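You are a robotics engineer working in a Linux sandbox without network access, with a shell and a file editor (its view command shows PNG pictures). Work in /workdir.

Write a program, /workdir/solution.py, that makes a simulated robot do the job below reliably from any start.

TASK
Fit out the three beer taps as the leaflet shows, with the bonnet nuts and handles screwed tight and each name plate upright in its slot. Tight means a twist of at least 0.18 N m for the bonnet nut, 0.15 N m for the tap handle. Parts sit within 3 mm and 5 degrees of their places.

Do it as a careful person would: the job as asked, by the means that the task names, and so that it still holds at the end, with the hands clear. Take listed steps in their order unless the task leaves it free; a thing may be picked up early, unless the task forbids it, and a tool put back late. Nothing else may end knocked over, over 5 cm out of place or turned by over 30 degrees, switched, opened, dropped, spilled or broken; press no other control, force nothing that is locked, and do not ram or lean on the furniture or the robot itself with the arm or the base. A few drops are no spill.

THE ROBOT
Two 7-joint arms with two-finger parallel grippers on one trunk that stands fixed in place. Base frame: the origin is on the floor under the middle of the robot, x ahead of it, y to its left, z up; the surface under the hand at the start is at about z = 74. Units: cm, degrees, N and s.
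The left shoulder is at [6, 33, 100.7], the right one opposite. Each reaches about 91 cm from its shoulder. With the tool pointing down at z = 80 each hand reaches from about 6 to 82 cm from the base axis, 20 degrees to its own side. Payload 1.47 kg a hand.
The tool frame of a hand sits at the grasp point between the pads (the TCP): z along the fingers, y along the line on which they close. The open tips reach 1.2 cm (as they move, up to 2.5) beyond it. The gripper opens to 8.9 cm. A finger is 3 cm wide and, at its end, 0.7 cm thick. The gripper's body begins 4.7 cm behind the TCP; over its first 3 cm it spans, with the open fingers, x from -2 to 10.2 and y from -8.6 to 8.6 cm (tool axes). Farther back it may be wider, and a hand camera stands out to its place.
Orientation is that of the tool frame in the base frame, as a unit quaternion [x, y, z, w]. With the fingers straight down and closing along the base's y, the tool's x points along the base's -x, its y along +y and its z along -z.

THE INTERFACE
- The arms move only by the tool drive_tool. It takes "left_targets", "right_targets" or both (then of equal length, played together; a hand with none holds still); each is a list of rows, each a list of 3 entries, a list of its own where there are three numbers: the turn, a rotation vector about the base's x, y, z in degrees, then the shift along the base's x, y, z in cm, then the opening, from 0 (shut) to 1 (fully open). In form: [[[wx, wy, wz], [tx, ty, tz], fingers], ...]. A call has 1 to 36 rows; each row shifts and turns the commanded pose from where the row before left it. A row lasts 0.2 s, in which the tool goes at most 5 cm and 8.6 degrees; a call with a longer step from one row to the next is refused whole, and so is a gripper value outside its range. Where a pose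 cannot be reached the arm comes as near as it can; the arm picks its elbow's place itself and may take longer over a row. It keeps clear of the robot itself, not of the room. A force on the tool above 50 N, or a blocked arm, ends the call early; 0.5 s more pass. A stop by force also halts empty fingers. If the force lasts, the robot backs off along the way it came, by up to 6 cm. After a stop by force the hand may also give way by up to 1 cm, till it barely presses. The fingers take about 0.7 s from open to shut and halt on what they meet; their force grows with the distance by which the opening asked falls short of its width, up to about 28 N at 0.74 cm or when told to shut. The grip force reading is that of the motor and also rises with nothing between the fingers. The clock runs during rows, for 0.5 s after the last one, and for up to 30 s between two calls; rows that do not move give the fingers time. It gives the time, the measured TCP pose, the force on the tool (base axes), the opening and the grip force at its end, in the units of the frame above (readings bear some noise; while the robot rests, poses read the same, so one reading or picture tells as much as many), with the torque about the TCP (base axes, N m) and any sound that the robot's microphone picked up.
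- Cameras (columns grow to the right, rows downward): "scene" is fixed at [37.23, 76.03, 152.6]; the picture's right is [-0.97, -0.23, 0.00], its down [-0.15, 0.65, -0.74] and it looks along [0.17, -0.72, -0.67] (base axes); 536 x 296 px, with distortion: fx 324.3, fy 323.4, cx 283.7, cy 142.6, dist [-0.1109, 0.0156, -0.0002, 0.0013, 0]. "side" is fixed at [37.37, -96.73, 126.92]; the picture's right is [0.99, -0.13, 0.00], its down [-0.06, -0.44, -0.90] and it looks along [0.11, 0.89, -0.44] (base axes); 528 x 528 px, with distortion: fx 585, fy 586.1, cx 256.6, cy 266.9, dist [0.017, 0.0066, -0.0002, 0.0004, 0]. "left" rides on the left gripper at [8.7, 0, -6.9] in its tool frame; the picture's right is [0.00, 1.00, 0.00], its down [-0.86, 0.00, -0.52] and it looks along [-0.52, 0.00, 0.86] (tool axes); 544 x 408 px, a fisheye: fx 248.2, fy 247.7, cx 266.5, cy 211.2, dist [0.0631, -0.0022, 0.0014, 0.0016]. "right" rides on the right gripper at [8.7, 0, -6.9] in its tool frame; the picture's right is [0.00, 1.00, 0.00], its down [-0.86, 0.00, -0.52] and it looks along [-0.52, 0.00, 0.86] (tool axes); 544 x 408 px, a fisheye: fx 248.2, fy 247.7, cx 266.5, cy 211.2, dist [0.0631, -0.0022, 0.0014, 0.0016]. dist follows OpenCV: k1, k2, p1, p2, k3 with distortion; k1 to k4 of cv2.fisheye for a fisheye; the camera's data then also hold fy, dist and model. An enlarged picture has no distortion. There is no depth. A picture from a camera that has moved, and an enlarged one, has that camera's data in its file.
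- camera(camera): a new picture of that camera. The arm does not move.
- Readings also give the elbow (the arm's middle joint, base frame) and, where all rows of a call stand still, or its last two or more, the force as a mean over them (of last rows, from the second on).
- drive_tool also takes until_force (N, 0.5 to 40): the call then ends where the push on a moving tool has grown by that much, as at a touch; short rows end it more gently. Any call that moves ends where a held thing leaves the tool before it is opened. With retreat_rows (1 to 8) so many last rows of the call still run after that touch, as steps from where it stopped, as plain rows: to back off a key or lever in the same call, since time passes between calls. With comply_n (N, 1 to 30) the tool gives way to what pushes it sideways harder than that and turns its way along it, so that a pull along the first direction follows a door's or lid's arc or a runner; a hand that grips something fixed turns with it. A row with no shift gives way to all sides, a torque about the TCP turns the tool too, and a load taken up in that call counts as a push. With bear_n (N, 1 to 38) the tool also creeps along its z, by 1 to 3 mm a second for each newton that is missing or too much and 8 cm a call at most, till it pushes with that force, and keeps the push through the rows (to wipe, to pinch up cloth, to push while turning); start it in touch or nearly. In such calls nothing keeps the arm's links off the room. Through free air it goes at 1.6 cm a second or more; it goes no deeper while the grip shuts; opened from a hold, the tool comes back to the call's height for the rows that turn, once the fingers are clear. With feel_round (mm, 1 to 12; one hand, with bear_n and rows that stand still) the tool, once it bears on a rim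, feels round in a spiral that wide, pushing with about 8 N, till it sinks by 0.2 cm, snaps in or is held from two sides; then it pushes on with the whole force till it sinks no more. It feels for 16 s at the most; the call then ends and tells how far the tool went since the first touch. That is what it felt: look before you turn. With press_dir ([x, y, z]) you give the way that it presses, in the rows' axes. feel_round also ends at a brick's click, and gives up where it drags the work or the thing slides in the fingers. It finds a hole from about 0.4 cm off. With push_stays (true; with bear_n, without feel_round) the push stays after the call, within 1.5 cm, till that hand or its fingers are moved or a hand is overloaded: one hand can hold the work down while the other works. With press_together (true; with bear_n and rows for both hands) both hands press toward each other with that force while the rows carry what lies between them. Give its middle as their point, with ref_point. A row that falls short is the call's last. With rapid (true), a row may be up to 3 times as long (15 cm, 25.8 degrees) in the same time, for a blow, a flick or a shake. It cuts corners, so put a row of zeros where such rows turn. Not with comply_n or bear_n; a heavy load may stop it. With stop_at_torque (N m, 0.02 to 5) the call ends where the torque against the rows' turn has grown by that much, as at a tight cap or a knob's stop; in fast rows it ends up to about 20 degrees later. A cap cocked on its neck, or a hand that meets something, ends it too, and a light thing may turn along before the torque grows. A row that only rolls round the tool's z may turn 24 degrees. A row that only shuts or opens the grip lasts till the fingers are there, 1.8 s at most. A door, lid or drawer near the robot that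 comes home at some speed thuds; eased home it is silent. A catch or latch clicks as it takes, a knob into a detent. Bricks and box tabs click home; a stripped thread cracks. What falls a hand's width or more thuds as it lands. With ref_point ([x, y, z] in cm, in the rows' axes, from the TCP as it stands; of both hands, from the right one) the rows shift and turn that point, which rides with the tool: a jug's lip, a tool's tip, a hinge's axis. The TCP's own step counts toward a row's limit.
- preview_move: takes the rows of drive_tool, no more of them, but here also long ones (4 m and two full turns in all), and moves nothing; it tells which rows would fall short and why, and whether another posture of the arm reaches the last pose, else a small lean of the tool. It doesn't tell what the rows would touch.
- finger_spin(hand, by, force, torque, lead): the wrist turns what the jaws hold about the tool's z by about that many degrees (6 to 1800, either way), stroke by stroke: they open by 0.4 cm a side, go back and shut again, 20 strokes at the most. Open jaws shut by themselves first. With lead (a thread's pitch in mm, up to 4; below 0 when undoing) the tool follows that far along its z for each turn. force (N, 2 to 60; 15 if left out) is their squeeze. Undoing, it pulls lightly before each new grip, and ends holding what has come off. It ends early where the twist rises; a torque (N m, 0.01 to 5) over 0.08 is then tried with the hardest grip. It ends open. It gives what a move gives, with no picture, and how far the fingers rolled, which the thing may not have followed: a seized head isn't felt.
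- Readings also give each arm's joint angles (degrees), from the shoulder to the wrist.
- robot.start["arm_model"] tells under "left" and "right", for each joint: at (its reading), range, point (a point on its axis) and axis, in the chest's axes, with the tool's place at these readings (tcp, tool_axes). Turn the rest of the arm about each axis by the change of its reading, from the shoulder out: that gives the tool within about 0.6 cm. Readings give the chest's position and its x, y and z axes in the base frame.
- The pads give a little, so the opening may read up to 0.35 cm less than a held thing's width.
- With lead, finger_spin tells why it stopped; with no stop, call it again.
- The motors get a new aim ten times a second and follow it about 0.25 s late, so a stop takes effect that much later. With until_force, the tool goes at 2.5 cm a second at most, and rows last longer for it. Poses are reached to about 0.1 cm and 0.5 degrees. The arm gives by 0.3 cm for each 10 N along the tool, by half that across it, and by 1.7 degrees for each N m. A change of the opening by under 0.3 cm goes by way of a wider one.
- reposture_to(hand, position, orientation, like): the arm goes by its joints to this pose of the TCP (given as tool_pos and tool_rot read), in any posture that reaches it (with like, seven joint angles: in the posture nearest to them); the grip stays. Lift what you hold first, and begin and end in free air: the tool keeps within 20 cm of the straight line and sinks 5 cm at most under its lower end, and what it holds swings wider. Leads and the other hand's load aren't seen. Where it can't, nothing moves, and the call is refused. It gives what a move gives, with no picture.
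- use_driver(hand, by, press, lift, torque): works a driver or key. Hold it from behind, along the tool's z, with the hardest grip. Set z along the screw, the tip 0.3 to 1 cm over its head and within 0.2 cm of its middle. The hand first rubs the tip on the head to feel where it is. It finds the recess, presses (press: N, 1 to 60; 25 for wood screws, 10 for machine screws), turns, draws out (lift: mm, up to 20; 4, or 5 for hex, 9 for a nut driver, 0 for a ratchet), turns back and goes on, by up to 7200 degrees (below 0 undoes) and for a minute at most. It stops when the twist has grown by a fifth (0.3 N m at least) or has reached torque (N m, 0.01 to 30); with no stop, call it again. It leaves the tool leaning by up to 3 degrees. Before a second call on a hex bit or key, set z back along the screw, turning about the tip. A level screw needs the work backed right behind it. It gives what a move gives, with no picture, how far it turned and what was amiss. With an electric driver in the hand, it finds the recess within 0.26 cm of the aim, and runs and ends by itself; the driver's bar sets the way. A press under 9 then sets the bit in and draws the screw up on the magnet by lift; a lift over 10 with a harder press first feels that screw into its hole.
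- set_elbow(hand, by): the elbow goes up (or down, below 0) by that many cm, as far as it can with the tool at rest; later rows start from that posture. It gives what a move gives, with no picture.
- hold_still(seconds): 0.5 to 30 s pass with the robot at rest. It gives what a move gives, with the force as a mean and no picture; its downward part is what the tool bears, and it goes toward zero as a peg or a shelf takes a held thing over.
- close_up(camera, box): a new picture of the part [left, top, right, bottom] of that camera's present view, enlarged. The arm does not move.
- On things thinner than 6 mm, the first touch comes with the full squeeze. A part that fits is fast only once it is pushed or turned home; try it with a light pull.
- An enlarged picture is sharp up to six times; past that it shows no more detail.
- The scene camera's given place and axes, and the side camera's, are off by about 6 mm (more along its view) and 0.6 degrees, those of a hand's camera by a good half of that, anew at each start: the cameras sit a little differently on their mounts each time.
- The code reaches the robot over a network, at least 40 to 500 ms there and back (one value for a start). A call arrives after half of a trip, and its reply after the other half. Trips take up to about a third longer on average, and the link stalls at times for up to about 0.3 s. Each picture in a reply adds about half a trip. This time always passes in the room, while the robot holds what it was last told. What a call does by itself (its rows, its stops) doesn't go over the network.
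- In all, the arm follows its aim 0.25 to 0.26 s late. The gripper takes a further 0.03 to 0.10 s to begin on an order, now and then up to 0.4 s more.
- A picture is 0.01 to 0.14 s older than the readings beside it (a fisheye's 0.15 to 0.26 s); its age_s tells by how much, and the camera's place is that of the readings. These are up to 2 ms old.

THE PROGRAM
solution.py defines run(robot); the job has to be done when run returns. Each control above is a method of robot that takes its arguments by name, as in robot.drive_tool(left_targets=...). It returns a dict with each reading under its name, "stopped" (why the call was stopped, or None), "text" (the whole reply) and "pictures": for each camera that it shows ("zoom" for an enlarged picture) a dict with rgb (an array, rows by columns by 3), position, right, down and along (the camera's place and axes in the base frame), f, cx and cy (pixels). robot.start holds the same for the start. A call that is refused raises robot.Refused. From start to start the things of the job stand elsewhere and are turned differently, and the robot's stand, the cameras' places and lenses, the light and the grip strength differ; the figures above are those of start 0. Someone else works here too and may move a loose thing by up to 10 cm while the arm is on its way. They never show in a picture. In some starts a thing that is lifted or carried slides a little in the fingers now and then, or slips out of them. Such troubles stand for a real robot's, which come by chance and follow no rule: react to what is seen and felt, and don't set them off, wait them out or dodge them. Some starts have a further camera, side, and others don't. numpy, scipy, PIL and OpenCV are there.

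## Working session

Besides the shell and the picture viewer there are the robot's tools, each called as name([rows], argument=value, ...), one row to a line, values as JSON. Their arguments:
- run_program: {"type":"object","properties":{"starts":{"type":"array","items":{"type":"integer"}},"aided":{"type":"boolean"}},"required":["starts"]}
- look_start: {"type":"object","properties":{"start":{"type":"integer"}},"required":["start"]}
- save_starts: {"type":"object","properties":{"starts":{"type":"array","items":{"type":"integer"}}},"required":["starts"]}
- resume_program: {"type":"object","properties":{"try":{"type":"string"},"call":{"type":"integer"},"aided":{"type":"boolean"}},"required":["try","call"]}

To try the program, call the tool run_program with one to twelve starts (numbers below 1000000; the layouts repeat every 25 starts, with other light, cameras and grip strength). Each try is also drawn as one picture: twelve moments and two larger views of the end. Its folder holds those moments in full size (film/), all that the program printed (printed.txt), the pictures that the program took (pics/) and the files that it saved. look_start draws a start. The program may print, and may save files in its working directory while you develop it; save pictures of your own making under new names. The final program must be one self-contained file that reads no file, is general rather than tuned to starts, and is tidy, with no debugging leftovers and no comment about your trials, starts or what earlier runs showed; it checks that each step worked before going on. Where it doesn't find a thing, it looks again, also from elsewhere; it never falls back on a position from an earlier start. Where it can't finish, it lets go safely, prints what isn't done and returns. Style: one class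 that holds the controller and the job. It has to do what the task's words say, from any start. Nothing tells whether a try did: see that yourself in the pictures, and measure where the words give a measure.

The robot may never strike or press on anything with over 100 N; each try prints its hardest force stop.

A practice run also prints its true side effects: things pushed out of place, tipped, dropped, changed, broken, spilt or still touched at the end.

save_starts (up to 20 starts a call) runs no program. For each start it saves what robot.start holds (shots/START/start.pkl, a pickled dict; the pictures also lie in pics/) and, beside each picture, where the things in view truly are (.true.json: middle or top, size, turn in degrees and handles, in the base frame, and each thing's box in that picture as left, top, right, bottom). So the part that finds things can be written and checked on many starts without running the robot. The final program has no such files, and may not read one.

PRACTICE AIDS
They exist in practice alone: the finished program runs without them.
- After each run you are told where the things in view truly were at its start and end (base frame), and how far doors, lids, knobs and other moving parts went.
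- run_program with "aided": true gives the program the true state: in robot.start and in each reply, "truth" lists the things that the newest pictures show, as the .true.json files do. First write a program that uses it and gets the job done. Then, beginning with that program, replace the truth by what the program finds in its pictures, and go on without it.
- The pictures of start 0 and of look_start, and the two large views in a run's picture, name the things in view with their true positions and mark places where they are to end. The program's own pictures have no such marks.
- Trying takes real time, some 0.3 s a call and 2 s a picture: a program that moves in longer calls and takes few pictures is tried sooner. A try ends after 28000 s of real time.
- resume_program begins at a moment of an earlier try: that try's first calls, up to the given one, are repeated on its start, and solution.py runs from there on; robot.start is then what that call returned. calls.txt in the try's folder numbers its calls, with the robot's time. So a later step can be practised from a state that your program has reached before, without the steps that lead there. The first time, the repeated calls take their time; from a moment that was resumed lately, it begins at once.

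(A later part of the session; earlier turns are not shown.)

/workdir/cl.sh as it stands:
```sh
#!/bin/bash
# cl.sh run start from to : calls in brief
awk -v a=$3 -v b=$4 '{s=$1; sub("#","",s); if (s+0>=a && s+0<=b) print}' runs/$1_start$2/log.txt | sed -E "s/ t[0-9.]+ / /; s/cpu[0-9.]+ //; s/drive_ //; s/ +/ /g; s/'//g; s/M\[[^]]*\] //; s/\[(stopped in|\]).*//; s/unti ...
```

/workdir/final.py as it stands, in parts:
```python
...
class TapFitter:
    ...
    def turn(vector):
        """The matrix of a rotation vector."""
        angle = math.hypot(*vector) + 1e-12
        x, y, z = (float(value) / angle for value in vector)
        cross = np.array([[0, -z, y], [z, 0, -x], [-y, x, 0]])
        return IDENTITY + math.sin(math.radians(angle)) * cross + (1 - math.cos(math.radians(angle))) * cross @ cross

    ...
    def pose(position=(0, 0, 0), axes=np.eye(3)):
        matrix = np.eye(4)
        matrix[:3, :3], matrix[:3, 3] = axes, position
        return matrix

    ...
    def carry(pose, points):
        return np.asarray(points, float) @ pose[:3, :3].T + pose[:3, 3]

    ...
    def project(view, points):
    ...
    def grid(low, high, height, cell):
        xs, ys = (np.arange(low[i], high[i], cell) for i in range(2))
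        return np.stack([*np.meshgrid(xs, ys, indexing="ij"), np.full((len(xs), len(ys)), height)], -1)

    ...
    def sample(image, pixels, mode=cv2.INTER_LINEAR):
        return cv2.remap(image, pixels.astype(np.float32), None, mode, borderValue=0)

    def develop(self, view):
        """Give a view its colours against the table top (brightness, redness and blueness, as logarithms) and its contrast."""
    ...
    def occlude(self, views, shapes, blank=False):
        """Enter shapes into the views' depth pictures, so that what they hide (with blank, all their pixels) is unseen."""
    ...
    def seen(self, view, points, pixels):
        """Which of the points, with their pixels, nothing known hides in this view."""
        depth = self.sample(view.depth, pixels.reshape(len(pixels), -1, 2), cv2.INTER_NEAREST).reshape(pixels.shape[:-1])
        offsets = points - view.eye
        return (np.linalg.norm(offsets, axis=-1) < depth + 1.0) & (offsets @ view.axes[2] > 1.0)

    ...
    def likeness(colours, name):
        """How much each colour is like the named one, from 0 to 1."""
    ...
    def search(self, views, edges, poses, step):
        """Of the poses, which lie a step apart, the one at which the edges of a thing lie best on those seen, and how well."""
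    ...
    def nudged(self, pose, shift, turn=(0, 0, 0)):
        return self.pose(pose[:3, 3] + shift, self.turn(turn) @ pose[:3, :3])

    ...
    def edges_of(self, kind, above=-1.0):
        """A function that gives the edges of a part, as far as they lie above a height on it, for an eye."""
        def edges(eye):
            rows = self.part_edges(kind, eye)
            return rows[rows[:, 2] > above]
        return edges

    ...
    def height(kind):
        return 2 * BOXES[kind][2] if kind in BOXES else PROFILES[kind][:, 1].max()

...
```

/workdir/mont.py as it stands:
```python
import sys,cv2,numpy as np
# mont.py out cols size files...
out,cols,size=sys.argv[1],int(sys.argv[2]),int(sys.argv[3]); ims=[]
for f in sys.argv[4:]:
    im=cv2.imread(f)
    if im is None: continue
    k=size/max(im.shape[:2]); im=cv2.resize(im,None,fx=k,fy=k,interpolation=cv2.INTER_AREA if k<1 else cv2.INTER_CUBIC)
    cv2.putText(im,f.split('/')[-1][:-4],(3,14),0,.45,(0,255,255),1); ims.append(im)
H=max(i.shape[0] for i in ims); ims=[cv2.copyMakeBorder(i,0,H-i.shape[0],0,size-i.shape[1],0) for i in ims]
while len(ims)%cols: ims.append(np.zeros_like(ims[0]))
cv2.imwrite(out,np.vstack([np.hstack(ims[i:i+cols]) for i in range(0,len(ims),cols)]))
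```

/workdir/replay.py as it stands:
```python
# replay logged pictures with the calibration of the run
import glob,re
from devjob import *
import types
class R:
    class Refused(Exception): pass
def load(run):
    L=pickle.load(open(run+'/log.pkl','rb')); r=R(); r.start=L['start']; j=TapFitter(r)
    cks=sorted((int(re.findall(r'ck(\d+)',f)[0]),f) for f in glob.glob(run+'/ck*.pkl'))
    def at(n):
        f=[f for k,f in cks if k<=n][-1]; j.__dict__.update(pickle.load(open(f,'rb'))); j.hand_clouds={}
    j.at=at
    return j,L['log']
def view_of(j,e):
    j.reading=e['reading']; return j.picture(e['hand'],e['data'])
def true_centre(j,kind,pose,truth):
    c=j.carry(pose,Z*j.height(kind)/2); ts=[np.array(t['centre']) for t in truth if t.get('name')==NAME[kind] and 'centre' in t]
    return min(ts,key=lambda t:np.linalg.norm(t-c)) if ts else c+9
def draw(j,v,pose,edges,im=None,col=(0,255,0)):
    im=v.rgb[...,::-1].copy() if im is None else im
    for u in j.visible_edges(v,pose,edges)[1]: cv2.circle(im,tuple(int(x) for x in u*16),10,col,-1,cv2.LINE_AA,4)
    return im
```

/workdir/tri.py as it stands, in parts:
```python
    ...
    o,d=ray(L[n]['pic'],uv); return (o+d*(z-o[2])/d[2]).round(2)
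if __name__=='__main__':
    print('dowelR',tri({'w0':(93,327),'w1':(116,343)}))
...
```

View /tmp/m.png

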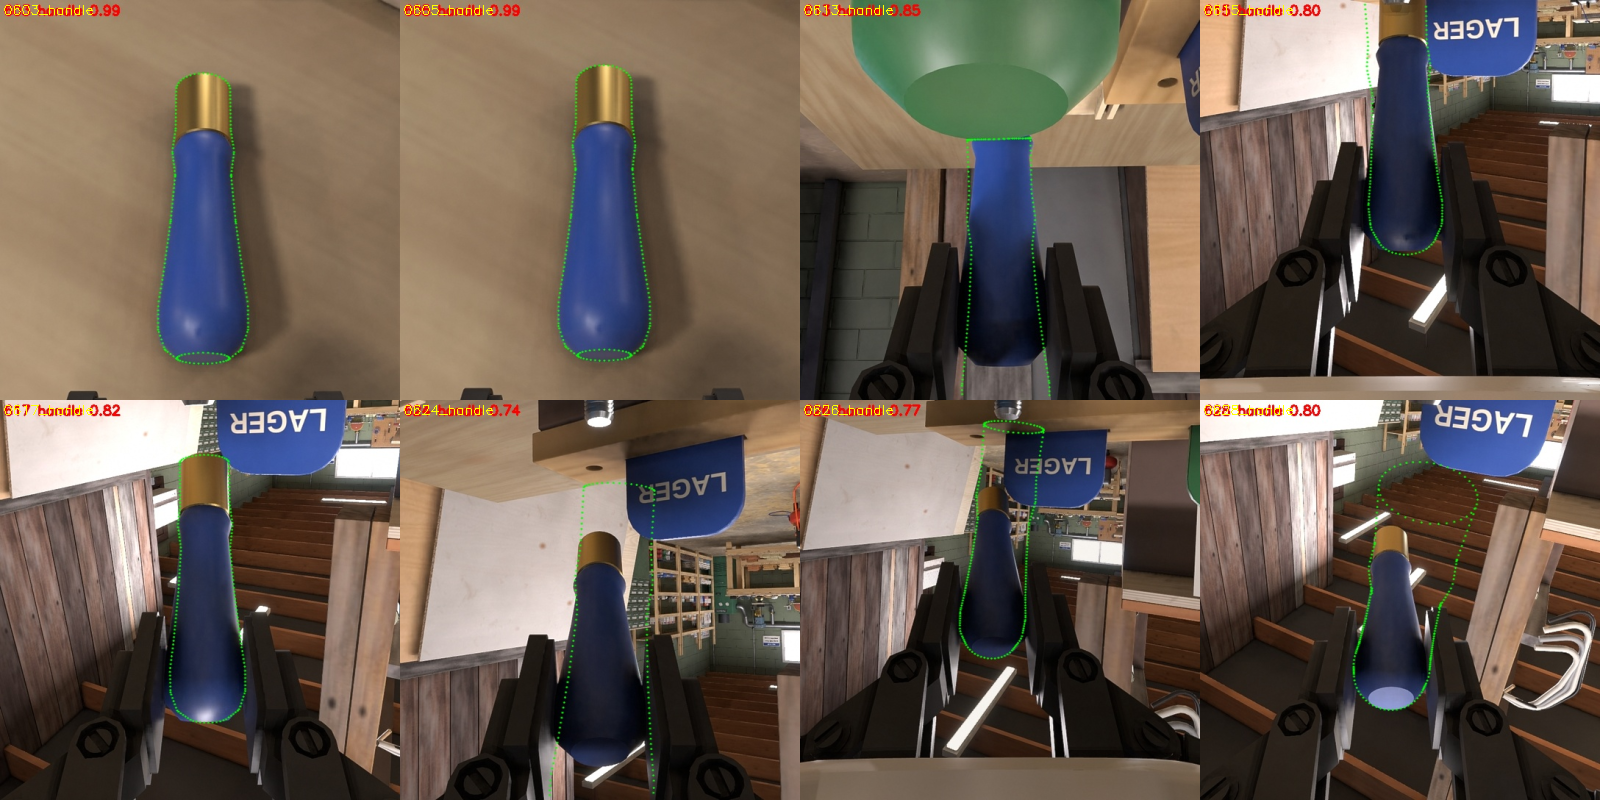

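```bash
cd /workdir && ./cl.sh 035 123 541 554 150; ./cl.sh 035 123 341 352 130; ./cl.sh 035 123 478 484 130;  grep " seen " runs/035_start123/log.txt | awk '{s=$1; sub("#","",s); if (s+0<266) print $1,$4,$5,$6}' | uniq | sed 's/ moved//' | tr '\n' ';'
```

```text
#541 seen washer 0.97 moved [0.03 0.02 0.28] [-0.14 0.06 -0. ] true None
#541 ===== fit_part washer blue
 #542 l rows14 rel[-28.94 11.48 9.74] z[-0. -0. -1.] op2.79 F[-0.1, 0.3, -0.1] j[ -11 -21 23 160 13 40 -164] 
#543 seen washer 1.00 moved [-0.22 0.15 0.01] [ 0. -0.01 -0.01] true None
 #544 l rows6 {uf: 6} rel[-29.12 11.49 7.12] z[ 0. 0. -1.] op2.79 F[-0.2, 0.3, -0.1] j[ -11 -17 24 162 12 34 -163] 
 #545 l rows8 {uf: 6} rel[-28.98 11.49 3.17] z[ 0. 0. -1.] op2.79 F[0.3, -0.7, -0.4] j[ -13 -7 25 163 7 23 -159] 
 #546 l rows1 {uf: 6} rel[-29.09 11.51 2.87] z[ 0. 0. -1.] op2.79 F[-0.6, -0.6, 0.5] j[ -13 -6 25 164 7 22 -159] 
 #547 l rows1 {uf: 6} rel[-29.12 11.52 2.65] z[-0. -0.01 -1. ] op2.79 F[-0.1, 0.6, 0.0] j[ -13 -6 25 164 7 22 -160] 
 #548 l rows1 rel[-29.11 11.52 2.66] z[-0. -0.01 -1. ] op1.66 F[0.7, -0.3, 0.4] j[ -13 -6 25 164 7 22 -160] 
 #549 l rows4 {uf: 12} rel[-29.19 11.49 6.76] z[ 0. -0.01 -1. ] op1.66 F[-0.1, 0.4, 0.4] j[ -10 -16 23 163 12 32 -163] 
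 #550 l rows13 rel[-8.04 -9.93 16.67] z[-0.01 -0. -1. ] op0.0 F[0.3, 0.3, -0.5] j[ 1 26 33 96 -15 62 -128] SR 13 : the held thing left the tool; 
#550 SETBACK the washer slipped out
 #551 l rows4 rel[-8.09 -9.87 21.5 ] z[-0.01 -0. -1. ] op0.0 F[-0.1, 0.2, -0.3] j[ 0 24 34 92 -13 69 -129] 
 #552 l rows6 rel[-9.77 -8. 17.77] z[ 0.49 -0.12 -0.86] op0.0 F[0.1, 0.4, 0.5] j[ -2 5 29 132 -32 16 -109] 
#554 seen washer 0.72 moved [ 0.01 -0.01 -0.11] [-0.09 0.12 -0. ] true None
#554 ===== fit_part nut red
#341 seen plate 1.00 moved [-0.09 -0.07 0.1 ] [ 0.26 -0.46 0.03] true None
#341 ===== fit_part plate blue
 #342 l rows13 rel[-30.34 36.2 31.98] z[-0. 0. -1.] op7.12 F[0.4, 1.2, 0.6] j[-22 -27 -10 127 -5 80 -30] 
 #343 r rows14 rel[ -0.97 -31.91 12.17] z[-0.26 0. -0.97] op7.09 F[-0.3, 0.1, -0.2] j[16 45 -2 68 6 82 13] 
#344 seen plate 0.91 moved [ 0.45 -0.06 -0.05] [ 0. 0. -0.26] true None
 #345 r rows6 {uf: 6} rel[ -1.16 -32.17 9.54] z[-0.25 0. -0.97] op7.09 F[-0.5, -0.7, -0.6] j[16 45 -2 72 5 78 13] 
 #346 r rows8 {uf: 6} rel[ -2.18 -32.06 5.83] z[-0.26 -0. -0.97] op7.09 F[0.4, -0.3, -0.2] j[17 46 -2 76 6 72 13] 
 #347 r rows1 {uf: 6} rel[ -2.28 -32.06 5.34] z[-0.26 -0. -0.97] op7.09 F[0.1, 0.2, 0.3] j[17 46 -2 77 6 72 13] 
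 #348 r rows1 rel[ -2.28 -32.06 5.35] z[-0.26 -0. -0.97] op5.98 F[0.8, -0.2, -0.5] j[17 46 -2 77 6 72 13] 
 #349 r rows4 {uf: 12} rel[ -2.24 -32.08 9.4 ] z[-0.26 -0. -0.97] op5.98 F[0.7, -0.2, -0.5] j[17 43 -2 75 5 77 14] 
 #350 r rows31 rel[-0.54 -9.93 17.82] z[ 0.26 -0. -0.97] op5.98 F[-1.0, -0.7, 0.2] j[ 20 42 25 71 -30 60 -128] 
#351 seen plate held 1.00 moved [ 0.24 -0.01 -0.46] [ 0.33 -2.79 -0.24] true None
 #352 r rows3 rel[ -0.34 -10.1 18.35] z[ 0.21 0. -0.98] op5.98 F[-1.0, 0.2, -1.0] j[ 20 44 26 66 -28 65 -132] 
 #479 l rows12 rel[-3.66 -3.77 24.2 ] z[ 0.2 -0.52 -0.83] op7.12 F[0.8, 0.8, -0.2] j[-126 -14 135 109 51 53 43] 
#481 seen plate 0.40 moved [ 0.86 -2.12 5.72] [ 84.29 -157.82 -2.82] true None
#481 seen plate 0.40 moved [ 0.86 -2.12 5.72] [ 84.29 -157.82 -2.82] true None
#481 SETBACK a plate is not to be found
 #482 l rows10 rel[ -6.29 -15.57 20.13] z[ 0.59 0.36 -0.73] op7.12 F[0.0, -0.2, 0.4] j[-82 -44 112 104 -2 42 131] 
#484 seen plate 0.98 moved [ 0.05 -0.04 0.05] [ 0.39 -2.12 -0. ] true None
#484 ===== fit_part plate red
#45 collar 0.61;#59 collar 0.58;#87 collar 0.82;#101 collar 0.82;#115 collar 0.83;#129 collar 0.63;#161 collar 0.76;#167 nut 0.24;#181 nut 0.95;#183 nut 0.83;#205 nut 0.85;#224 nut 0.07;#239 nut 0.91;#254 nut 0.90;#256 nut 0.98;#263 nut held 0.91;
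```

```bash
cd /workdir && ls runs/035_start123/ov | awk -F_ '$1>=352 && $1<=380' | tr '\n' ' '; grep " seen " runs/035_start123/log.txt | awk '{s=$1; sub("#","",s); if (s+0>351 && s+0<380) print}' | cut -c1-100; python3 mont.py /tmp/m.png 5 320 runs/035_start123/ov/0{045,087,161,181,183,205,239,554}_*.jpg runs/035_start123/ov/03{5[5-9],6[0-3]}_plate.jpg 2>&1 | tail -1
```

```text
0353_plate.jpg 0357_plate.jpg 0362_plate.jpg 0376_plate.jpg #353 t687.1 seen plate held 0.99 moved [-0.01  0.03 -0.01] [ 0.18  0.02 -0.03] true None
#357 t693.0 seen plate  0.51 moved [ 0.08  0.09 -0.14] [ 0.02  0.48 -0.06] true None
#362 t708.0 seen plate  0.54 moved [-0.08  0.01  0.25] [0.19 0.39 0.01] true None
#376 t723.5 seen plate  0.32 moved [-1.02 -0.42  5.92] [-176.59  -29.17   -1.16] true None
#376 t723.5 seen plate  0.32 moved [-1.02 -0.42  5.92] [-176.59  -29.17   -1.16] true None
```

View /tmp/m.png

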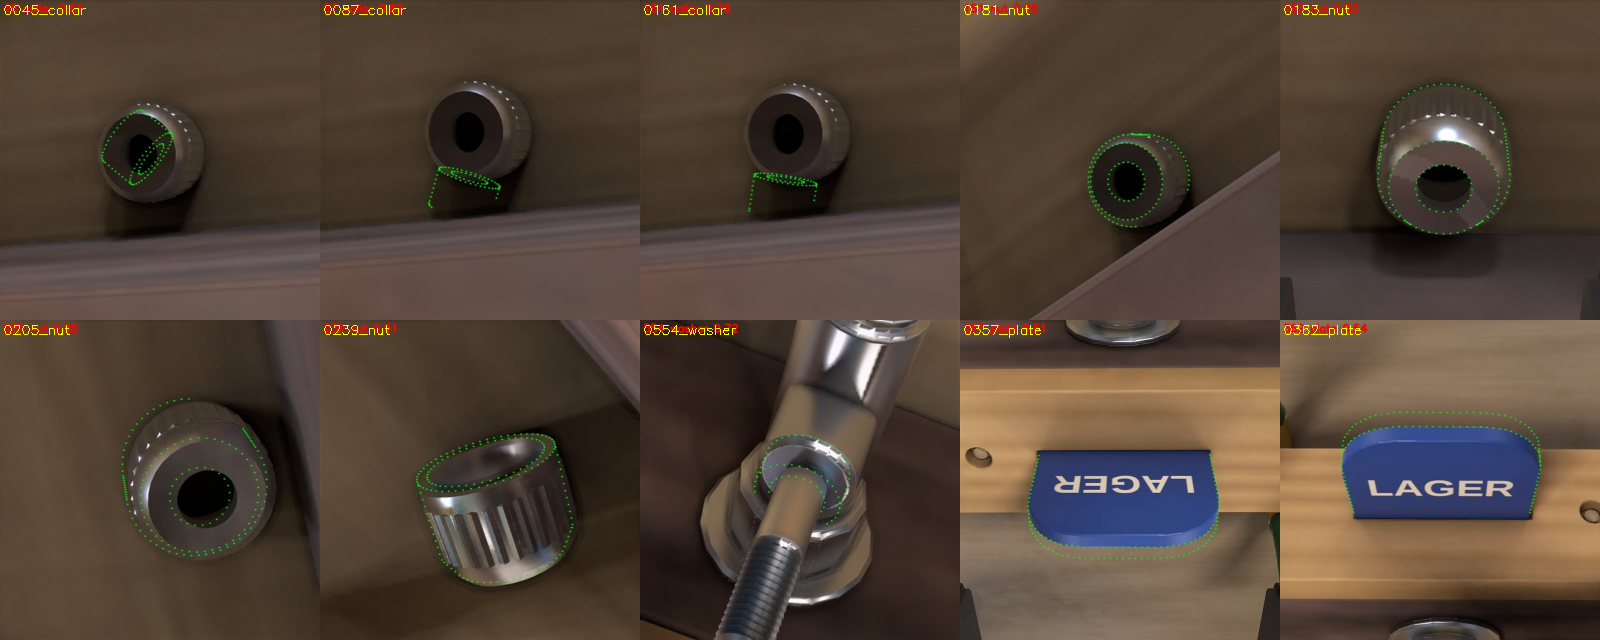

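```bash
cd /workdir && sed -n '/    def picture/,/    def viewpoints/p' job.py | head -44; sed -n '/    def hand_mask/,/    def grounded/p' job.py; sed -n '/    def part_shapes/,/    def strokes/p' job.py; sed -n '/    def lathe_edges/,/    def rectangle/p' job.py;  sed -n '/    def visible_edges/,/    def nudged/p' job.py
```

```text
    def picture(self, hand, data):
        """A picture with its camera tied to the tool's reading."""
        view = SimpleNamespace(
            hand=hand, rgb=data.get("rgb"), given_axes=np.array([data["right"], data["down"], data["along"]], float),
            focal=np.array([data["f"], data.get("fy", data["f"])]), centre=np.array([data["cx"], data["cy"]]),
            fisheye=data["dist"] if data.get("model") == "fisheye" else None,
            tool=self.tool(hand), opening=self.reading[hand + "_opening"], contrasts=None)
        self.mounted(view)
        view.depth = self.hand_mask(view) * np.float32(FAR)
        return view

    def mounted(self, view):
        """Set a view's place and axes from the calibration of its camera."""
        error = self.mount_error[view.hand]
        view.eye = self.carry(view.tool, MOUNT + error[:3])
        view.axes = view.given_axes @ self.turn(view.tool[:3, :3] @ error[3:]).T
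        return view

    def snapshot(self, hand):
        return self.picture(hand, self.call("camera", camera=hand)["pictures"][hand])

    def close_up(self, hand, point, radius):
        """An enlarged picture of the given radius round a point."""
        right, down, along = LENS_AXES @ self.tool(hand)[:3, :3].T
        view = self.picture(hand, dict(self.lens[hand], right=right, down=down, along=along))
        size = np.array(view.rgb.shape[1::-1])
        half = int(np.clip(view.focal[0] * radius / np.linalg.norm(point - view.eye), 45, size.min() // 2))
        middle = np.clip(self.project(view, point), half, size - half).astype(int)
        box = [*(middle - half).tolist(), *(middle + half).tolist()]
        return self.picture(hand, self.call("close_up", camera=hand, box=box)["pictures"]["zoom"])

    @staticmethod
    def project(view, points):
        local = (np.asarray(points, float) - view.eye) @ view.axes.T
        if view.fisheye is None:
            scale = 1 / np.maximum(local[..., 2], 1e-3)
        else:
            radius = np.maximum(np.hypot(local[..., 0], local[..., 1]), 1e-9)
            angle = np.minimum(np.arctan2(radius, local[..., 2]), 1.6)
            scale = angle * np.polyval([*view.fisheye[::-1], 1], angle ** 2) / radius
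        return local[..., :2] * scale[..., None] * view.focal + view.centre

    def viewpoints(self, eye, target):
    def hand_mask(self, view):
        """The pixels of a view that show the scene and not the hand itself."""
        mask = np.ones(view.rgb.shape[:2], np.uint8)
        for shape in self.hand_shapes(view.opening)[:11]:
            pixels = self.project(view, self.carry(view.tool, self.skin(shape, 1.0)))
            cv2.fillConvexPoly(mask, cv2.convexHull(np.clip(pixels, -5000, 5000).astype(np.int32)), 0)
        if view.fisheye is not None:
            columns, rows = np.meshgrid(*map(np.arange, mask.shape[::-1]))
            mask[np.hypot(columns - view.centre[0], rows - view.centre[1]) > 1.12 * view.focal[0]] = 0
        grow = 2 * int(view.focal[0] * 0.035) + 1
        return cv2.erode(mask, np.ones((grow, grow), np.uint8))

    # ------------------------------------------------------------------ maps of the table

    @staticmethod
    def grid(low, high, height, cell):
        xs, ys = (np.arange(low[i], high[i], cell) for i in range(2))
        return np.stack([*np.meshgrid(xs, ys, indexing="ij"), np.full((len(xs), len(ys)), height)], -1)

    @staticmethod
    def sample(image, pixels, mode=cv2.INTER_LINEAR):
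        return cv2.remap(image, pixels.astype(np.float32), None, mode, borderValue=0)

    def develop(self, view):
        """Give a view its colours against the table top (brightness, redness and blueness, as logarithms) and its contrast."""
        red, green, blue = cv2.split(np.log(cv2.GaussianBlur(view.rgb.astype(np.float32), (0, 0), 0.6) + 8))
        colours = cv2.merge([green, red - green, blue - green])
        pixels = self.project(view, self.grid((40, -45), (80, 45), TABLE, 1.0))
        table = self.sample(colours, pixels)[self.sample(view.depth, pixels) > 0]
        if view.fisheye is not None and view.eye[2] > 105 and len(table) > 800:
            self.table_colours[view.hand].append(np.median(table, axis=0))
        view.colours = colours - np.median(self.table_colours[view.hand][-5:], axis=0)
        view.maps = {"busy": np.clip(cv2.morphologyEx(green, cv2.MORPH_GRADIENT, np.ones((5, 5))) / 0.4 - 0.3, 0, 1)}
        return view

    def occlude(self, views, shapes, blank=False):
        """Enter shapes into the views' depth pictures, so that what they hide (with blank, all their pixels) is unseen."""
        if not shapes:
            return
        points = np.vstack([self.skin(shape, 0.4 if shape.half.max() < 20 else 0.6) for shape in shapes])
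        for view in views:
            ranges = np.linalg.norm(points - view.eye, axis=1)
            pixels = np.round(self.project(view, points)).astype(int)
            inside = ((pixels >= 0) & (pixels < view.depth.shape[::-1])).all(1)
            if inside.any():
                depth = np.full(view.depth.shape, FAR, np.float32)
                np.minimum.at(depth, tuple(pixels[inside].T[::-1]), 0 if blank else ranges[inside])
                size = 2 * int(0.3 * view.focal[0] / np.percentile(ranges[inside], 10) + 0.7) + 1
                view.depth = np.minimum(view.depth, cv2.erode(depth, np.ones((size, size), np.uint8)))

    def seen(self, view, points, pixels):
        """Which of the points, with their pixels, nothing known hides in this view."""
        depth = self.sample(view.depth, pixels.reshape(len(pixels), -1, 2), cv2.INTER_NEAREST).reshape(pixels.shape[:-1])
        offsets = points - view.eye
        return (np.linalg.norm(offsets, axis=-1) < depth + 1.0) & (offsets @ view.axes[2] > 1.0)

    def overhead(self, views, points, name):
        """How much the points look like the named colour, on average over the views that see them."""
        total, count = 0.06, 0.3
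        for view in views:
            if name not in view.maps:
                view.maps[name] = self.likeness(view.colours, name).astype(np.float32)
            pixels = self.project(view, points)
            seen = self.seen(view, points, pixels)
            total, count = total + seen * self.sample(view.maps[name], pixels), count + seen
        return (total / count).astype(np.float32)

    @staticmethod
    def likeness(colours, name):
        """How much each colour is like the named one, from 0 to 1."""
        hue, spread, least, most, darkest, brightest = COLOURS[name]
        light, strength = colours[..., 0], np.hypot(colours[..., 1], colours[..., 2])
        off = np.abs((np.degrees(np.arctan2(colours[..., 2], colours[..., 1])) - hue + 180) % 360 - 180)
        ramps = [(spread - off) / 12, (strength - least) / (0.6 * least + 1e-3), (most - strength) / (0.4 * most),
                 (light - darkest) / 0.3, (brightest - light) / 0.3]
        return np.prod([np.clip(ramp + 0.5, 0, 1) for ramp in ramps], axis=0)

    def grounded(self, points, part=None):
    def part_shapes(self, kind):
        """A part in its own frame, whose origin is the middle of its foot."""
        if kind in BOXES:
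            return [self.box(Z * BOXES[kind][2], BOXES[kind])]
        if kind == "handle":
            return [self.rod(Z * 0, Z * 4.5, 1.05), self.rod(Z * 4.5, Z * 9.5, 1.4)]
        radius, height = np.max(PROFILES[kind], axis=0)
        return [self.rod(Z * 0, Z * height, radius)]

    def part_cloud(self, kind, pose):
        return np.vstack([self.skin(shape, 0.6) for shape in self.placed(pose, self.part_shapes(kind))])

    def patterns(self, part):
        """For each way in which a part may rest: its patches, the turns to try and its pose in the pattern."""
        if part.kind == "rail":
            return [(self.framed("oak", 1.6, 2.4, 17.1, 0.5, 1.0), np.arange(-90, 90, 3), np.eye(4))]
        if part.kind == "plate":
            flat = self.framed(part.colour, 0.5, 2.6, 2.6, 0.7, 1.0, 1.0 if part.near is None else 1.6)
            upright = [(part.colour, rise, (-0.25, 0.25, -2.8, 2.8), 0.4) for rise in (1.2, 2, 4.7)]
            upright += [(part.colour, rise, (-0.25, 0.25, side - 0.5, side + 0.5), -0.2) for rise in (2, 4.7) for side in (-4, 4)]
            return [(upright, np.arange(-15, 16, 5) if part.near is None else np.arange(-90, 90, 6), np.eye(4)),
                    (flat, np.arange(0, 90, 6), self.pose([-3, 0, 0.25], self.turn(Y * 90)))]
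        if part.kind == "handle":
            standing = [(part.colour, rise, (-0.6, 0.6, -0.6, 0.6), 0.25) for rise in (3, 5.5, 8.5)]
            lying = [(part.colour, 1.3, (3, 9, -0.6, 0.6), 0.7), ("brass", 1.0, (0.2, 1.6, -0.5, 0.5), 0.3)]
            return [(standing + [("brass", 0.9, (-0.5, 0.5, -0.5, 0.5), 0.25)], [0], np.eye(4)),
                    (lying, np.arange(0, 360, 6), self.pose(Z * 0.95, self.turn(Y * 86.5)))]
        radius, height = np.max(PROFILES[part.kind], axis=0)
        looks = {"steel": 0.5, "busy": 0.6} if part.kind == "nut" and part.near is not None else {part.colour: 1.0}
        patches = [patch for name, weight in looks.items()
                   for patch in self.framed(name, 0.7 * height, 0.7 * radius, 0.7 * radius, 0.5 * radius + 0.3, 0.6, weight)]
        return [(patches, [0], np.eye(4))]

    def candidates(self, views, part, area, count=1):
        """Likely poses of a part on the table, each with its score, the best first."""
        found = [(score, pose @ rest) for patches, yaws, rest in self.patterns(part)
                 for score, pose in self.spot(views, patches, yaws, area, count, part)]
        return sorted(found, key=lambda pair: -pair[0])[:count]

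    def find_parts(self, views):
        """Look for all the parts in the pictures of the survey."""
        for kind, colour in dict.fromkeys((part.kind, part.colour) for part in self.parts):
            alike = [part for part in self.parts if (part.kind, part.colour) == (kind, colour)]
            for part, (score, pose) in zip(alike, self.candidates(views, alike[0], self.table_area(), len(alike))):
                part.score = score
                if score > 0.3:
                    part.pose = pose
                    if kind == "plate" and self.stance(part) == 0:
                        self.fixtures.setdefault("rack", []).extend(self.placed(pose, [self.box(Z * 0.7, [0.8, 3.6, 0.7])]))
                    self.occlude(views, self.placed(pose, self.part_shapes(kind)), blank=True)

    # ------------------------------------------------------------------ measuring by edges

    @staticmethod
    def strokes(starts, ends, spacing):
    def lathe_edges(self, profile, eye, spacing):
        """The outline and the sharp rims of a turned shape; its profile lists radius and height from below."""
        profile = np.array(profile, float)
        runs = self.unit(np.diff(profile, axis=0))
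        distance, bearing = np.hypot(eye[0], eye[1]), np.arctan2(eye[1], eye[0])
        limits = (runs[:, 1] * profile[:-1, 0] + runs[:, 0] * (eye[2] - profile[:-1, 1])) / max(distance, 1e-6)
        rows = []
        for i in range(1, len(runs)):
            angles = np.linspace(-np.pi, np.pi, int(np.ceil(2 * np.pi * profile[i, 0] / spacing)), endpoint=False)
            below, above = ((runs[k, 1] * np.cos(angles) > limits[k]) & (runs[k, 1] >= 0) for k in (i - 1, i))
            angles = angles[(below != above) | (above & (runs[i - 1] @ runs[i] < 0.8))] + bearing
            out = np.c_[np.cos(angles), np.sin(angles), 0 * angles]
            rows.append(np.c_[out * profile[i, 0] + Z * profile[i, 1], np.cross(Z, out)])
        for i in np.flatnonzero((runs[:, 1] > 0) & (np.abs(limits) < runs[:, 1])):
            for angle in bearing + np.array([1, -1]) * np.arccos(limits[i] / runs[i, 1]):
                ends = profile[i:i + 2] @ [[np.cos(angle), np.sin(angle), 0], Z]
                rows.append(self.strokes(ends[:1], ends[1:], spacing))
        return np.vstack(rows)

    @staticmethod
    def rectangle(half_x, half_y):
    def visible_edges(self, view, pose, edges):
        """The edge points of a thing that a view shows: in its own frame, in the picture, and their normals there."""
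        rows = edges(self.carry(np.linalg.inv(pose), view.eye))
        points = self.carry(pose, rows[:, :3])
        pixels = self.project(view, points)
        tangents = self.unit(self.project(view, points + 0.01 * self.unit(rows[:, 3:]) @ pose[:3, :3].T) - pixels)
        shown = self.seen(view, points, pixels) & ((pixels > 4) & (pixels < np.array(view.depth.shape[::-1]) - 5)).all(1)
        return rows[shown, :3], pixels[shown], tangents[shown, ::-1] * [-1, 1]

    @staticmethod
    def contrasts(view):
        """A view's brightness and colour on scales on which an edge of either counts alike."""
        if view.contrasts is None:
            red, green, blue = cv2.split(np.log(view.rgb.astype(np.float32) + 15))
            view.contrasts = cv2.merge([green, 1.5 * (red - green), 1.5 * (blue - green)])
        return view.contrasts

    def match(self, view, pose, edges, reach):
        """For each edge point, the picture's edge within reach (cm) across it, and a weight."""
        points, pixels, normals = self.visible_edges(view, pose, edges)
        scale = view.focal[0] / np.linalg.norm(self.carry(pose, points) - view.eye, axis=1)
        if len(points) == 0:
            return SimpleNamespace(points=points, pixels=pixels, normals=normals, weights=scale, scale=scale)
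        reach = max(2.0, reach * np.median(scale))
        steps = np.arange(-reach - 4, reach + 4.1, 0.5)
        across = pixels[:, None] + steps[:, None] * normals[:, None]
        image = self.contrasts(view)
        profile = sum(self.sample(image, across + aside * normals[:, None, ::-1] * [-1, 1]) for aside in (-1.5, 0, 1.5)) / 3
        slope = np.linalg.norm(gaussian_filter1d(profile, 2.0, axis=1, order=1), axis=2) * 2
        peaks = (slope >= np.roll(slope, 1, axis=1)) & (slope > np.roll(slope, -1, axis=1)) & (np.abs(steps) <= reach)
        rating = peaks * np.sqrt(slope) * np.exp(-0.5 * (steps / reach) ** 2)
        at, every = np.clip(rating.argmax(1), 1, len(steps) - 2), np.arange(len(points))
        before, peak, after = (slope[every, at + k] for k in (-1, 0, 1))
        offsets = steps[at] + 0.25 * (before - after) / np.minimum(before - 2 * peak + after, -1e-6)
        weights = peaks[every, at] * np.clip(peak / 0.025 - 0.4, 0, 1)
        return SimpleNamespace(points=points, pixels=pixels + (offsets * peaks[every, at])[:, None] * normals,
                               normals=normals, weights=weights, scale=scale)

    def fit(self, views, edges, place, spread, reaches, matches=None):
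        """Adjust values, of the given spread about zero, till the edges of the thing at place(values) lie on those seen.

        Returns its pose and the share of its edges that the pictures bear out, along or across the thing, whichever is less."""
        values, spread = np.zeros(len(spread)), np.array(spread, float)

        def misses(trial):
            pose = place(trial)
            return np.concatenate([np.sum((self.project(view, self.carry(pose, m.points)) - m.pixels) * m.normals, axis=1)
                                   / m.scale for view, m in zip(views, matches)])

        for stage, reach in enumerate(reaches):
            if stage or matches is None:
                matches = [self.match(view, place(values), edges, reach) for view in views]
            strengths = np.concatenate([m.weights for m in matches])
            miss = misses(values)
            slopes = np.array([misses(values + step) - miss for step in np.diag(spread * 0.01)]).T * 100
            change = np.zeros(len(values))
            for tolerance in reach / np.array([1.5, 3, 5, 5]):
                weights = strengths / (1 + ((miss + slopes @ change) / tolerance) ** 2) / 0.04 ** 2
                change = -np.linalg.solve((slopes.T * weights) @ slopes + np.eye(len(values)),
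                                          (slopes.T * weights) @ miss + values / spread)
            values = values + change * spread
        borne_out = strengths * (np.abs(misses(values)) < 0.045 + 1.3 / np.concatenate([m.scale for m in matches]))
        normals = np.vstack([m.normals for m in matches])
        along = np.abs(normals @ np.linalg.eigh(normals.T @ normals)[1][:, 1]) > 0.7
        return place(values), min(borne_out[group].sum() / max(group.sum(), 10) for group in (along, ~along))

    def search(self, views, edges, poses, step):
        """Of the poses, which lie a step apart, the one at which the edges of a thing lie best on those seen, and how well."""
        poses, total = np.array(poses), np.zeros(len(poses))
        for view in views:
            points, _, normals = self.visible_edges(view, poses[len(poses) // 2], edges)
            if len(points) == 0:
                continue
            blur = max(1.0, 0.4 * step * view.focal[0] / np.linalg.norm(poses[0, :3, 3] - view.eye))
            image = cv2.GaussianBlur(self.contrasts(view), (0, 0), blur)
            pixels = self.project(view, points @ poses[:, :3, :3].transpose(0, 2, 1) + poses[:, None, :3, 3])
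            steps = self.sample(image, pixels + blur * normals) - self.sample(image, pixels - blur * normals)
            total += np.sqrt(np.minimum(np.linalg.norm(steps, axis=2), 0.3) / len(points)).sum(1)
        return poses[np.argmax(total)], total.max()

    def nudged(self, pose, shift, turn=(0, 0, 0)):
```

```bash
cd /workdir && ls runs/*/log.pkl | awk -F/ '{printf "%s ", $2}'; cat > col1.py <<'E'
from replay import *
import collections
def core(j,kind):
    if kind=='plate': return j.grid((-2.6,1.9),(2.7,5.1),0,0.4).reshape(-1,3)[:,[2,0,1]]
    P=PROFILES[kind]
    zs=np.linspace(2.6,8.4,12) if kind=='handle' else np.linspace(0.15,0.85,4)*j.height(kind)
    rs=np.interp(zs,*P[1:-1,::-1].T)-0.2 if kind=='handle' else np.full(4,P[:,0].max()-0.15)
    return np.array([j.turn(Z*a)@[r,0,z] for r,z in zip(rs,zs) for a in range(0,360,20)])
def fill(j,v,kind,pose,name,pts=None):
    p=j.carry(pose,core(j,kind) if pts is None else pts)[None]; px=j.project(v,p); s=j.seen(v,p,px)
    c=j.sample(v.colours,px)[s]
    return (j.likeness(c,name).mean() if len(c) else np.nan), s.mean(), (np.median(c,axis=0) if len(c) else np.zeros(3))
if __name__=='__main__':
  out=[]
  for run in sorted(glob.glob('runs/035_*')):
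    j,L=load(run); j.at(10**6)
    for e in L:
        if e.get('kind') in (None,'rail'): continue
        v=j.develop(view_of(j,e)); k=e['kind']; pose=e['pose']
        j.occlude([v],j.fixtures['taps'])
        mode='held' if e['held'] else 'seat' if pose[2,3]>81 else 'loose'
        sh=j.fit([v],j.edges_of(k),lambda x:j.nudged(pose,x[:3],x[3:]),[.01]*6,(0.08,))[1]
        names={'washer':['orange'],'collar':['black'],'nut':['steel']}.get(k,list(TAPS))
        f,s,c,nm=max(((*fill(j,v,k,pose,n),n) for n in names),key=lambda t:t[0])
        out.append((k,mode,nm,run[-3:],e['n'],sh,f,s,c))
        if k=='nut' and mode=='seat':
            P=pose.copy(); P[2,3]=74+9.95; out.append(('nocollar','seat','black',run[-3:],e['n'],sh,*fill(j,v,'collar',P,'black')))
        if k=='handle':
            pts=np.array([j.turn(Z*a)@[.75,0,z] for z in (.25,.7,1.2) for a in range(0,360,20)])
            out.append(('ferrule',mode,'brass',run[-3:],e['n'],sh,*fill(j,v,k,pose,'brass',pts)))
  pickle.dump(out,open('/tmp/col.pkl','wb'))
E
time python3 col1.py; cat > /tmp/b.py <<'E'
import pickle,numpy as np,collections
np.set_printoptions(suppress=True,precision=2,linewidth=220)
out=pickle.load(open('/tmp/col.pkl','rb')); G=collections.defaultdict(list)
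for r in out:
    if r[5]>0.8 or r[1]=='seat': G[r[:3]].append(r)
for k,rs in sorted(G.items()):
    f=np.array([r[6] for r in rs]); c=np.array([r[8] for r in rs]); w=sorted(rs,key=lambda r:r[6] if k[0]!='nocollar' else -r[6])[:3]
    print(*k,len(rs),'fill',np.nanpercentile(f,[0,5,50,100]),'light',np.percentile(c[:,0],[0,50,100]),[(r[3],r[4]) for r in w])
E
python3 /tmp/b.py
```

```text
007_start0 008_start0 009_start0 010_start0 011_start0 012_start0 013_start0 014_start0 015_start0 016_start0 017_start0 017_start10 017_start17 017_start5 018_start0 018_start1 018_start10 018_start11 018_start2 018_start3 018_start4 018_start5 018_start6 018_start7 018_start8 018_start9 019_start12 019_start13 019_start14 019_start15 019_start16 019_start17 019_start18 019_start19 019_start20 019_start22 019_start23 019_start24 020_start11 020_start4 020_start6 020_start8 021_start11 021_start6 021_start8 022_start0 022_start1 022_start14 022_start17 022_start2 022_start20 022_start23 022_start5 023_start10 023_start18 029_start50 030_start50 031_start50 035_start100 035_start102 035_start104 035_start105 035_start108 035_start109 035_start110 035_start111 035_start117 035_start120 035_start121 035_start123 collar loose black 45 fill [0.31 0.36 0.87 0.98] light [-1.53 -0.87 -0.47] [('109', 400), ('110', 146), ('109', 432)]
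collar seat black 37 fill [0.06 0.67 0.91 0.99] light [-1.17 -0.95 -0.16] [('100', 406), ('109', 413), ('123', 811)]
ferrule held brass 50 fill [0.   0.43 0.51 1.  ] light [-0.68 -0.42 -0.15] [('110', 613), ('117', 567), ('111', 404)]
ferrule loose brass 62 fill [0.   0.18 0.42 0.97] light [-1.   -0.47  0.01] [('120', 439), ('108', 503), ('117', 78)]
ferrule seat brass 70 fill [0.31 0.34 0.45 1.  ] light [-0.78 -0.4  -0.17] [('120', 536), ('123', 896), ('111', 457)]
handle held blue 17 fill [0.84 0.9  1.   1.  ] light [-1.22 -0.63 -0.42] [('110', 613), ('110', 79), ('110', 81)]
handle held green 15 fill [0.96 0.97 1.   1.  ] light [-0.84 -0.31 -0.19] [('109', 94), ('108', 555), ('121', 434)]
handle held red 18 fill [0.73 0.92 0.99 1.  ] light [-1.25 -0.96 -0.72] [('110', 212), ('123', 821), ('117', 88)]
handle loose blue 22 fill [0.6  0.83 1.   1.  ] light [-1.12 -0.59 -0.36] [('123', 313), ('123', 315), ('105', 145)]
handle loose green 17 fill [0.94 0.95 1.   1.  ] light [-0.55 -0.21  0.01] [('108', 547), ('121', 426), ('105', 45)]
handle loose red 23 fill [0.92 0.97 1.   1.  ] light [-1.33 -0.84 -0.35] [('123', 813), ('110', 204), ('110', 518)]
handle seat blue 22 fill [1. 1. 1. 1.] light [-0.62 -0.48 -0.3 ] [('100', 568), ('100', 594), ('102', 466)]
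handle seat green 24 fill [0.94 0.96 1.   1.  ] light [-0.29 -0.19 -0.1 ] [('108', 560), ('108', 586), ('121', 440)]
handle seat red 24 fill [0.93 0.93 1.   1.  ] light [-1.11 -0.77 -0.57] [('123', 826), ('108', 545), ('121', 424)]
nocollar seat black 74 fill [0.   0.   0.1  0.86] light [-0.93 -0.23  0.87] [('110', 363), ('104', 257), ('105', 520)]
nut held steel 32 fill [0.49 0.53 0.64 0.95] light [-0.46 -0.11  0.36] [('111', 291), ('108', 341), ('123', 627)]
nut loose steel 55 fill [0.13 0.23 0.43 0.72] light [-0.76 -0.22  0.14] [('117', 259), ('108', 302), ('123', 181)]
nut seat steel 74 fill [0.01 0.37 0.51 0.72] light [-0.48 -0.22 -0.01] [('123', 167), ('108', 267), ('117', 320)]
plate held blue 3 fill [0.76 0.78 0.9  0.9 ] light [-0.57 -0.49 -0.48] [('110', 243), ('123', 353), ('123', 351)]
plate held green 1 fill [0.77 0.77 0.77 0.77] light [-0.3 -0.3 -0.3] [('110', 228)]
plate held red 10 fill [0.74 0.75 0.84 0.9 ] light [-1.21 -0.89 -0.73] [('108', 113), ('102', 115), ('120', 131)]
plate loose green 1 fill [0.91 0.91 0.91 0.91] light [-0.32 -0.32 -0.32] [('110', 220)]
plate loose red 5 fill [0.89 0.89 0.9  0.92] light [-0.88 -0.72 -0.63] [('105', 275), ('111', 108), ('117', 161)]
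plate seat blue 22 fill [0.27 0.41 0.81 0.91] light [-0.59 -0.38 -0.12] [('123', 439), ('123', 481), ('123', 376)]
plate seat green 12 fill [0.78 0.78 0.8  0.92] light [-0.42 -0.24  0.04] [('121', 69), ('102', 88), ('111', 91)]
plate seat red 13 fill [0.   0.48 0.88 0.92] light [-1.23 -0.94  0.15] [('123', 422), ('109', 187), ('121', 101)]
washer loose orange 58 fill [0.56 0.68 0.99 1.  ] light [-0.85 -0.2   0.19] [('108', 124), ('120', 139), ('111', 157)]
washer seat orange 36 fill [0.   0.66 1.   1.  ] light [-0.76 -0.35 -0.04] [('123', 554), ('109', 219), ('109', 236)]
real	0m22.268s
user	0m21.095s
sys	0m1.092s
```

```bash
cd /workdir && cat > /tmp/b.py <<'E'
import pickle,numpy as np,collections
np.set_printoptions(suppress=True,precision=2,linewidth=220)
out=pickle.load(open('/tmp/col.pkl','rb'))
for r in out:
    if r[3]=='110' and r[1]=='held' and r[4]>600: print(r[0],r[4],round(r[5],2),round(r[6],2),round(r[7],2),r[8])
for k in ('washer','collar'):
    f=np.array([r[6] for r in out if r[:2]==(k,'held')]); print(k,len(f),np.sort(f)[:5],np.median([r[7] for r in out if r[:2]==(k,'held')]))
print('nocollar',np.sort([r[6] for r in out if r[0]=='nocollar'])[::-1][:20])
print('123 collar',[(r[4],round(r[5],2),round(r[6],2),round(r[7],2)) for r in out if r[3]=='123' and r[:2]==('collar','loose') and r[4]<200])
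E
python3 /tmp/b.py | sed 's/np.float[0-9]*//g'; grep -h "held" runs/03[35]_*/log.txt runs/028_*/log.txt | python3 -c "
import sys,re,numpy as np,collections
G=collections.defaultdict(list)
for l in sys.stdin:
    m=re.search(r'seen (\w+) held ([\d.]+) moved \[([^]]*)\] \[([^]]*)\]',l)
    if m: G[m[1]].append((float(m[2]),np.linalg.norm(np.array(m[3].split(),float)),np.linalg.norm(np.array(m[4].split(),float))))
for k,v in G.items():
    v=np.array(v); print(k,len(v),'share<.8:',(v[:,0]<.8).sum(),[tuple(x) for x in v[v[:,1]>0.9].round(1).tolist()])
"
```

```text
handle 613 0.84 0.84 0.8 [-1.22 -0.36  0.7 ]
ferrule 613 0.84 0.0 1.0 [-0.61 -0.52  0.84]
handle 615 0.62 0.97 0.83 [-1.13 -0.3   0.63]
ferrule 615 0.62 0.65 0.8 [-0.38  0.12 -0.32]
handle 617 0.78 1.0 0.85 [-1.03 -0.3   0.63]
ferrule 617 0.78 0.88 1.0 [-0.38  0.14 -0.4 ]
handle 624 0.64 0.8 0.64 [-1.28 -0.22  0.56]
ferrule 624 0.64 0.1 1.0 [ 0.13 -0.09  0.18]
handle 626 0.73 0.77 0.75 [-1.39 -0.21  0.53]
ferrule 626 0.73 0.0 1.0 [-1.15 -0.17  0.43]
handle 628 0.74 0.89 0.62 [-1.03 -0.21  0.5 ]
ferrule 628 0.74 0.1 1.0 [-0.99  0.3  -0.24]
washer 41 [0.51 0.69 0.73 0.74 0.76] 0.3333333333333333
collar 38 [0.52 0.75 0.78 0.8  0.8 ] 0.3888888888888889
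nocollar [0.86 0.74 0.73 0.72 0.72 0.66 0.65 0.62 0.6  0.56 0.53 0.51 0.49 0.45 0.43 0.38 0.35 0.33 0.29 0.28]
123 collar [(45, (0.54), (0.96), (1.0)), (59, (0.48), (0.99), (1.0)), (87, (0.72), (0.07), (0.78)), (101, (0.79), (0.08), (0.76)), (115, (0.73), (0.08), (0.76)), (129, (0.58), (0.88), (1.0)), (161, (0.66), (0.05), (0.76))]
handle 192 share<.8: 43 [(0.6, 3.3, 8.1), (0.6, 2.7, 5.4), (0.9, 2.5, 14.9), (0.8, 2.5, 15.3), (0.8, 3.7, 23.4), (0.8, 2.1, 14.2), (0.8, 3.2, 24.0), (0.7, 3.5, 9.1), (0.8, 1.7, 25.6), (0.8, 3.9, 23.4), (0.6, 2.6, 21.6), (0.6, 2.6, 21.7), (1.0, 1.4, 7.9), (0.7, 2.2, 17.9), (0.8, 1.5, 12.1), (0.7, 2.0, 16.8), (0.8, 1.7, 16.6), (0.8, 1.6, 16.4), (0.7, 2.1, 17.7), (0.8, 1.5, 12.6), (0.8, 2.2, 19.1), (0.8, 2.4, 20.4), (0.8, 1.4, 10.8), (0.8, 2.1, 17.7), (0.8, 1.4, 10.4), (0.8, 1.3, 10.5), (0.8, 1.4, 10.8), (0.8, 3.2, 20.6), (0.8, 1.9, 12.1), (1.0, 1.3, 1.2), (1.0, 1.0, 0.8)]
rail 38 share<.8: 0 []
plate 115 share<.8: 0 []
washer 128 share<.8: 1 [(0.8, 1.5, 25.4), (0.8, 1.5, 5.1), (0.8, 1.8, 4.1), (0.9, 1.9, 7.1)]
nut 122 share<.8: 0 []
collar 114 share<.8: 0 []
```

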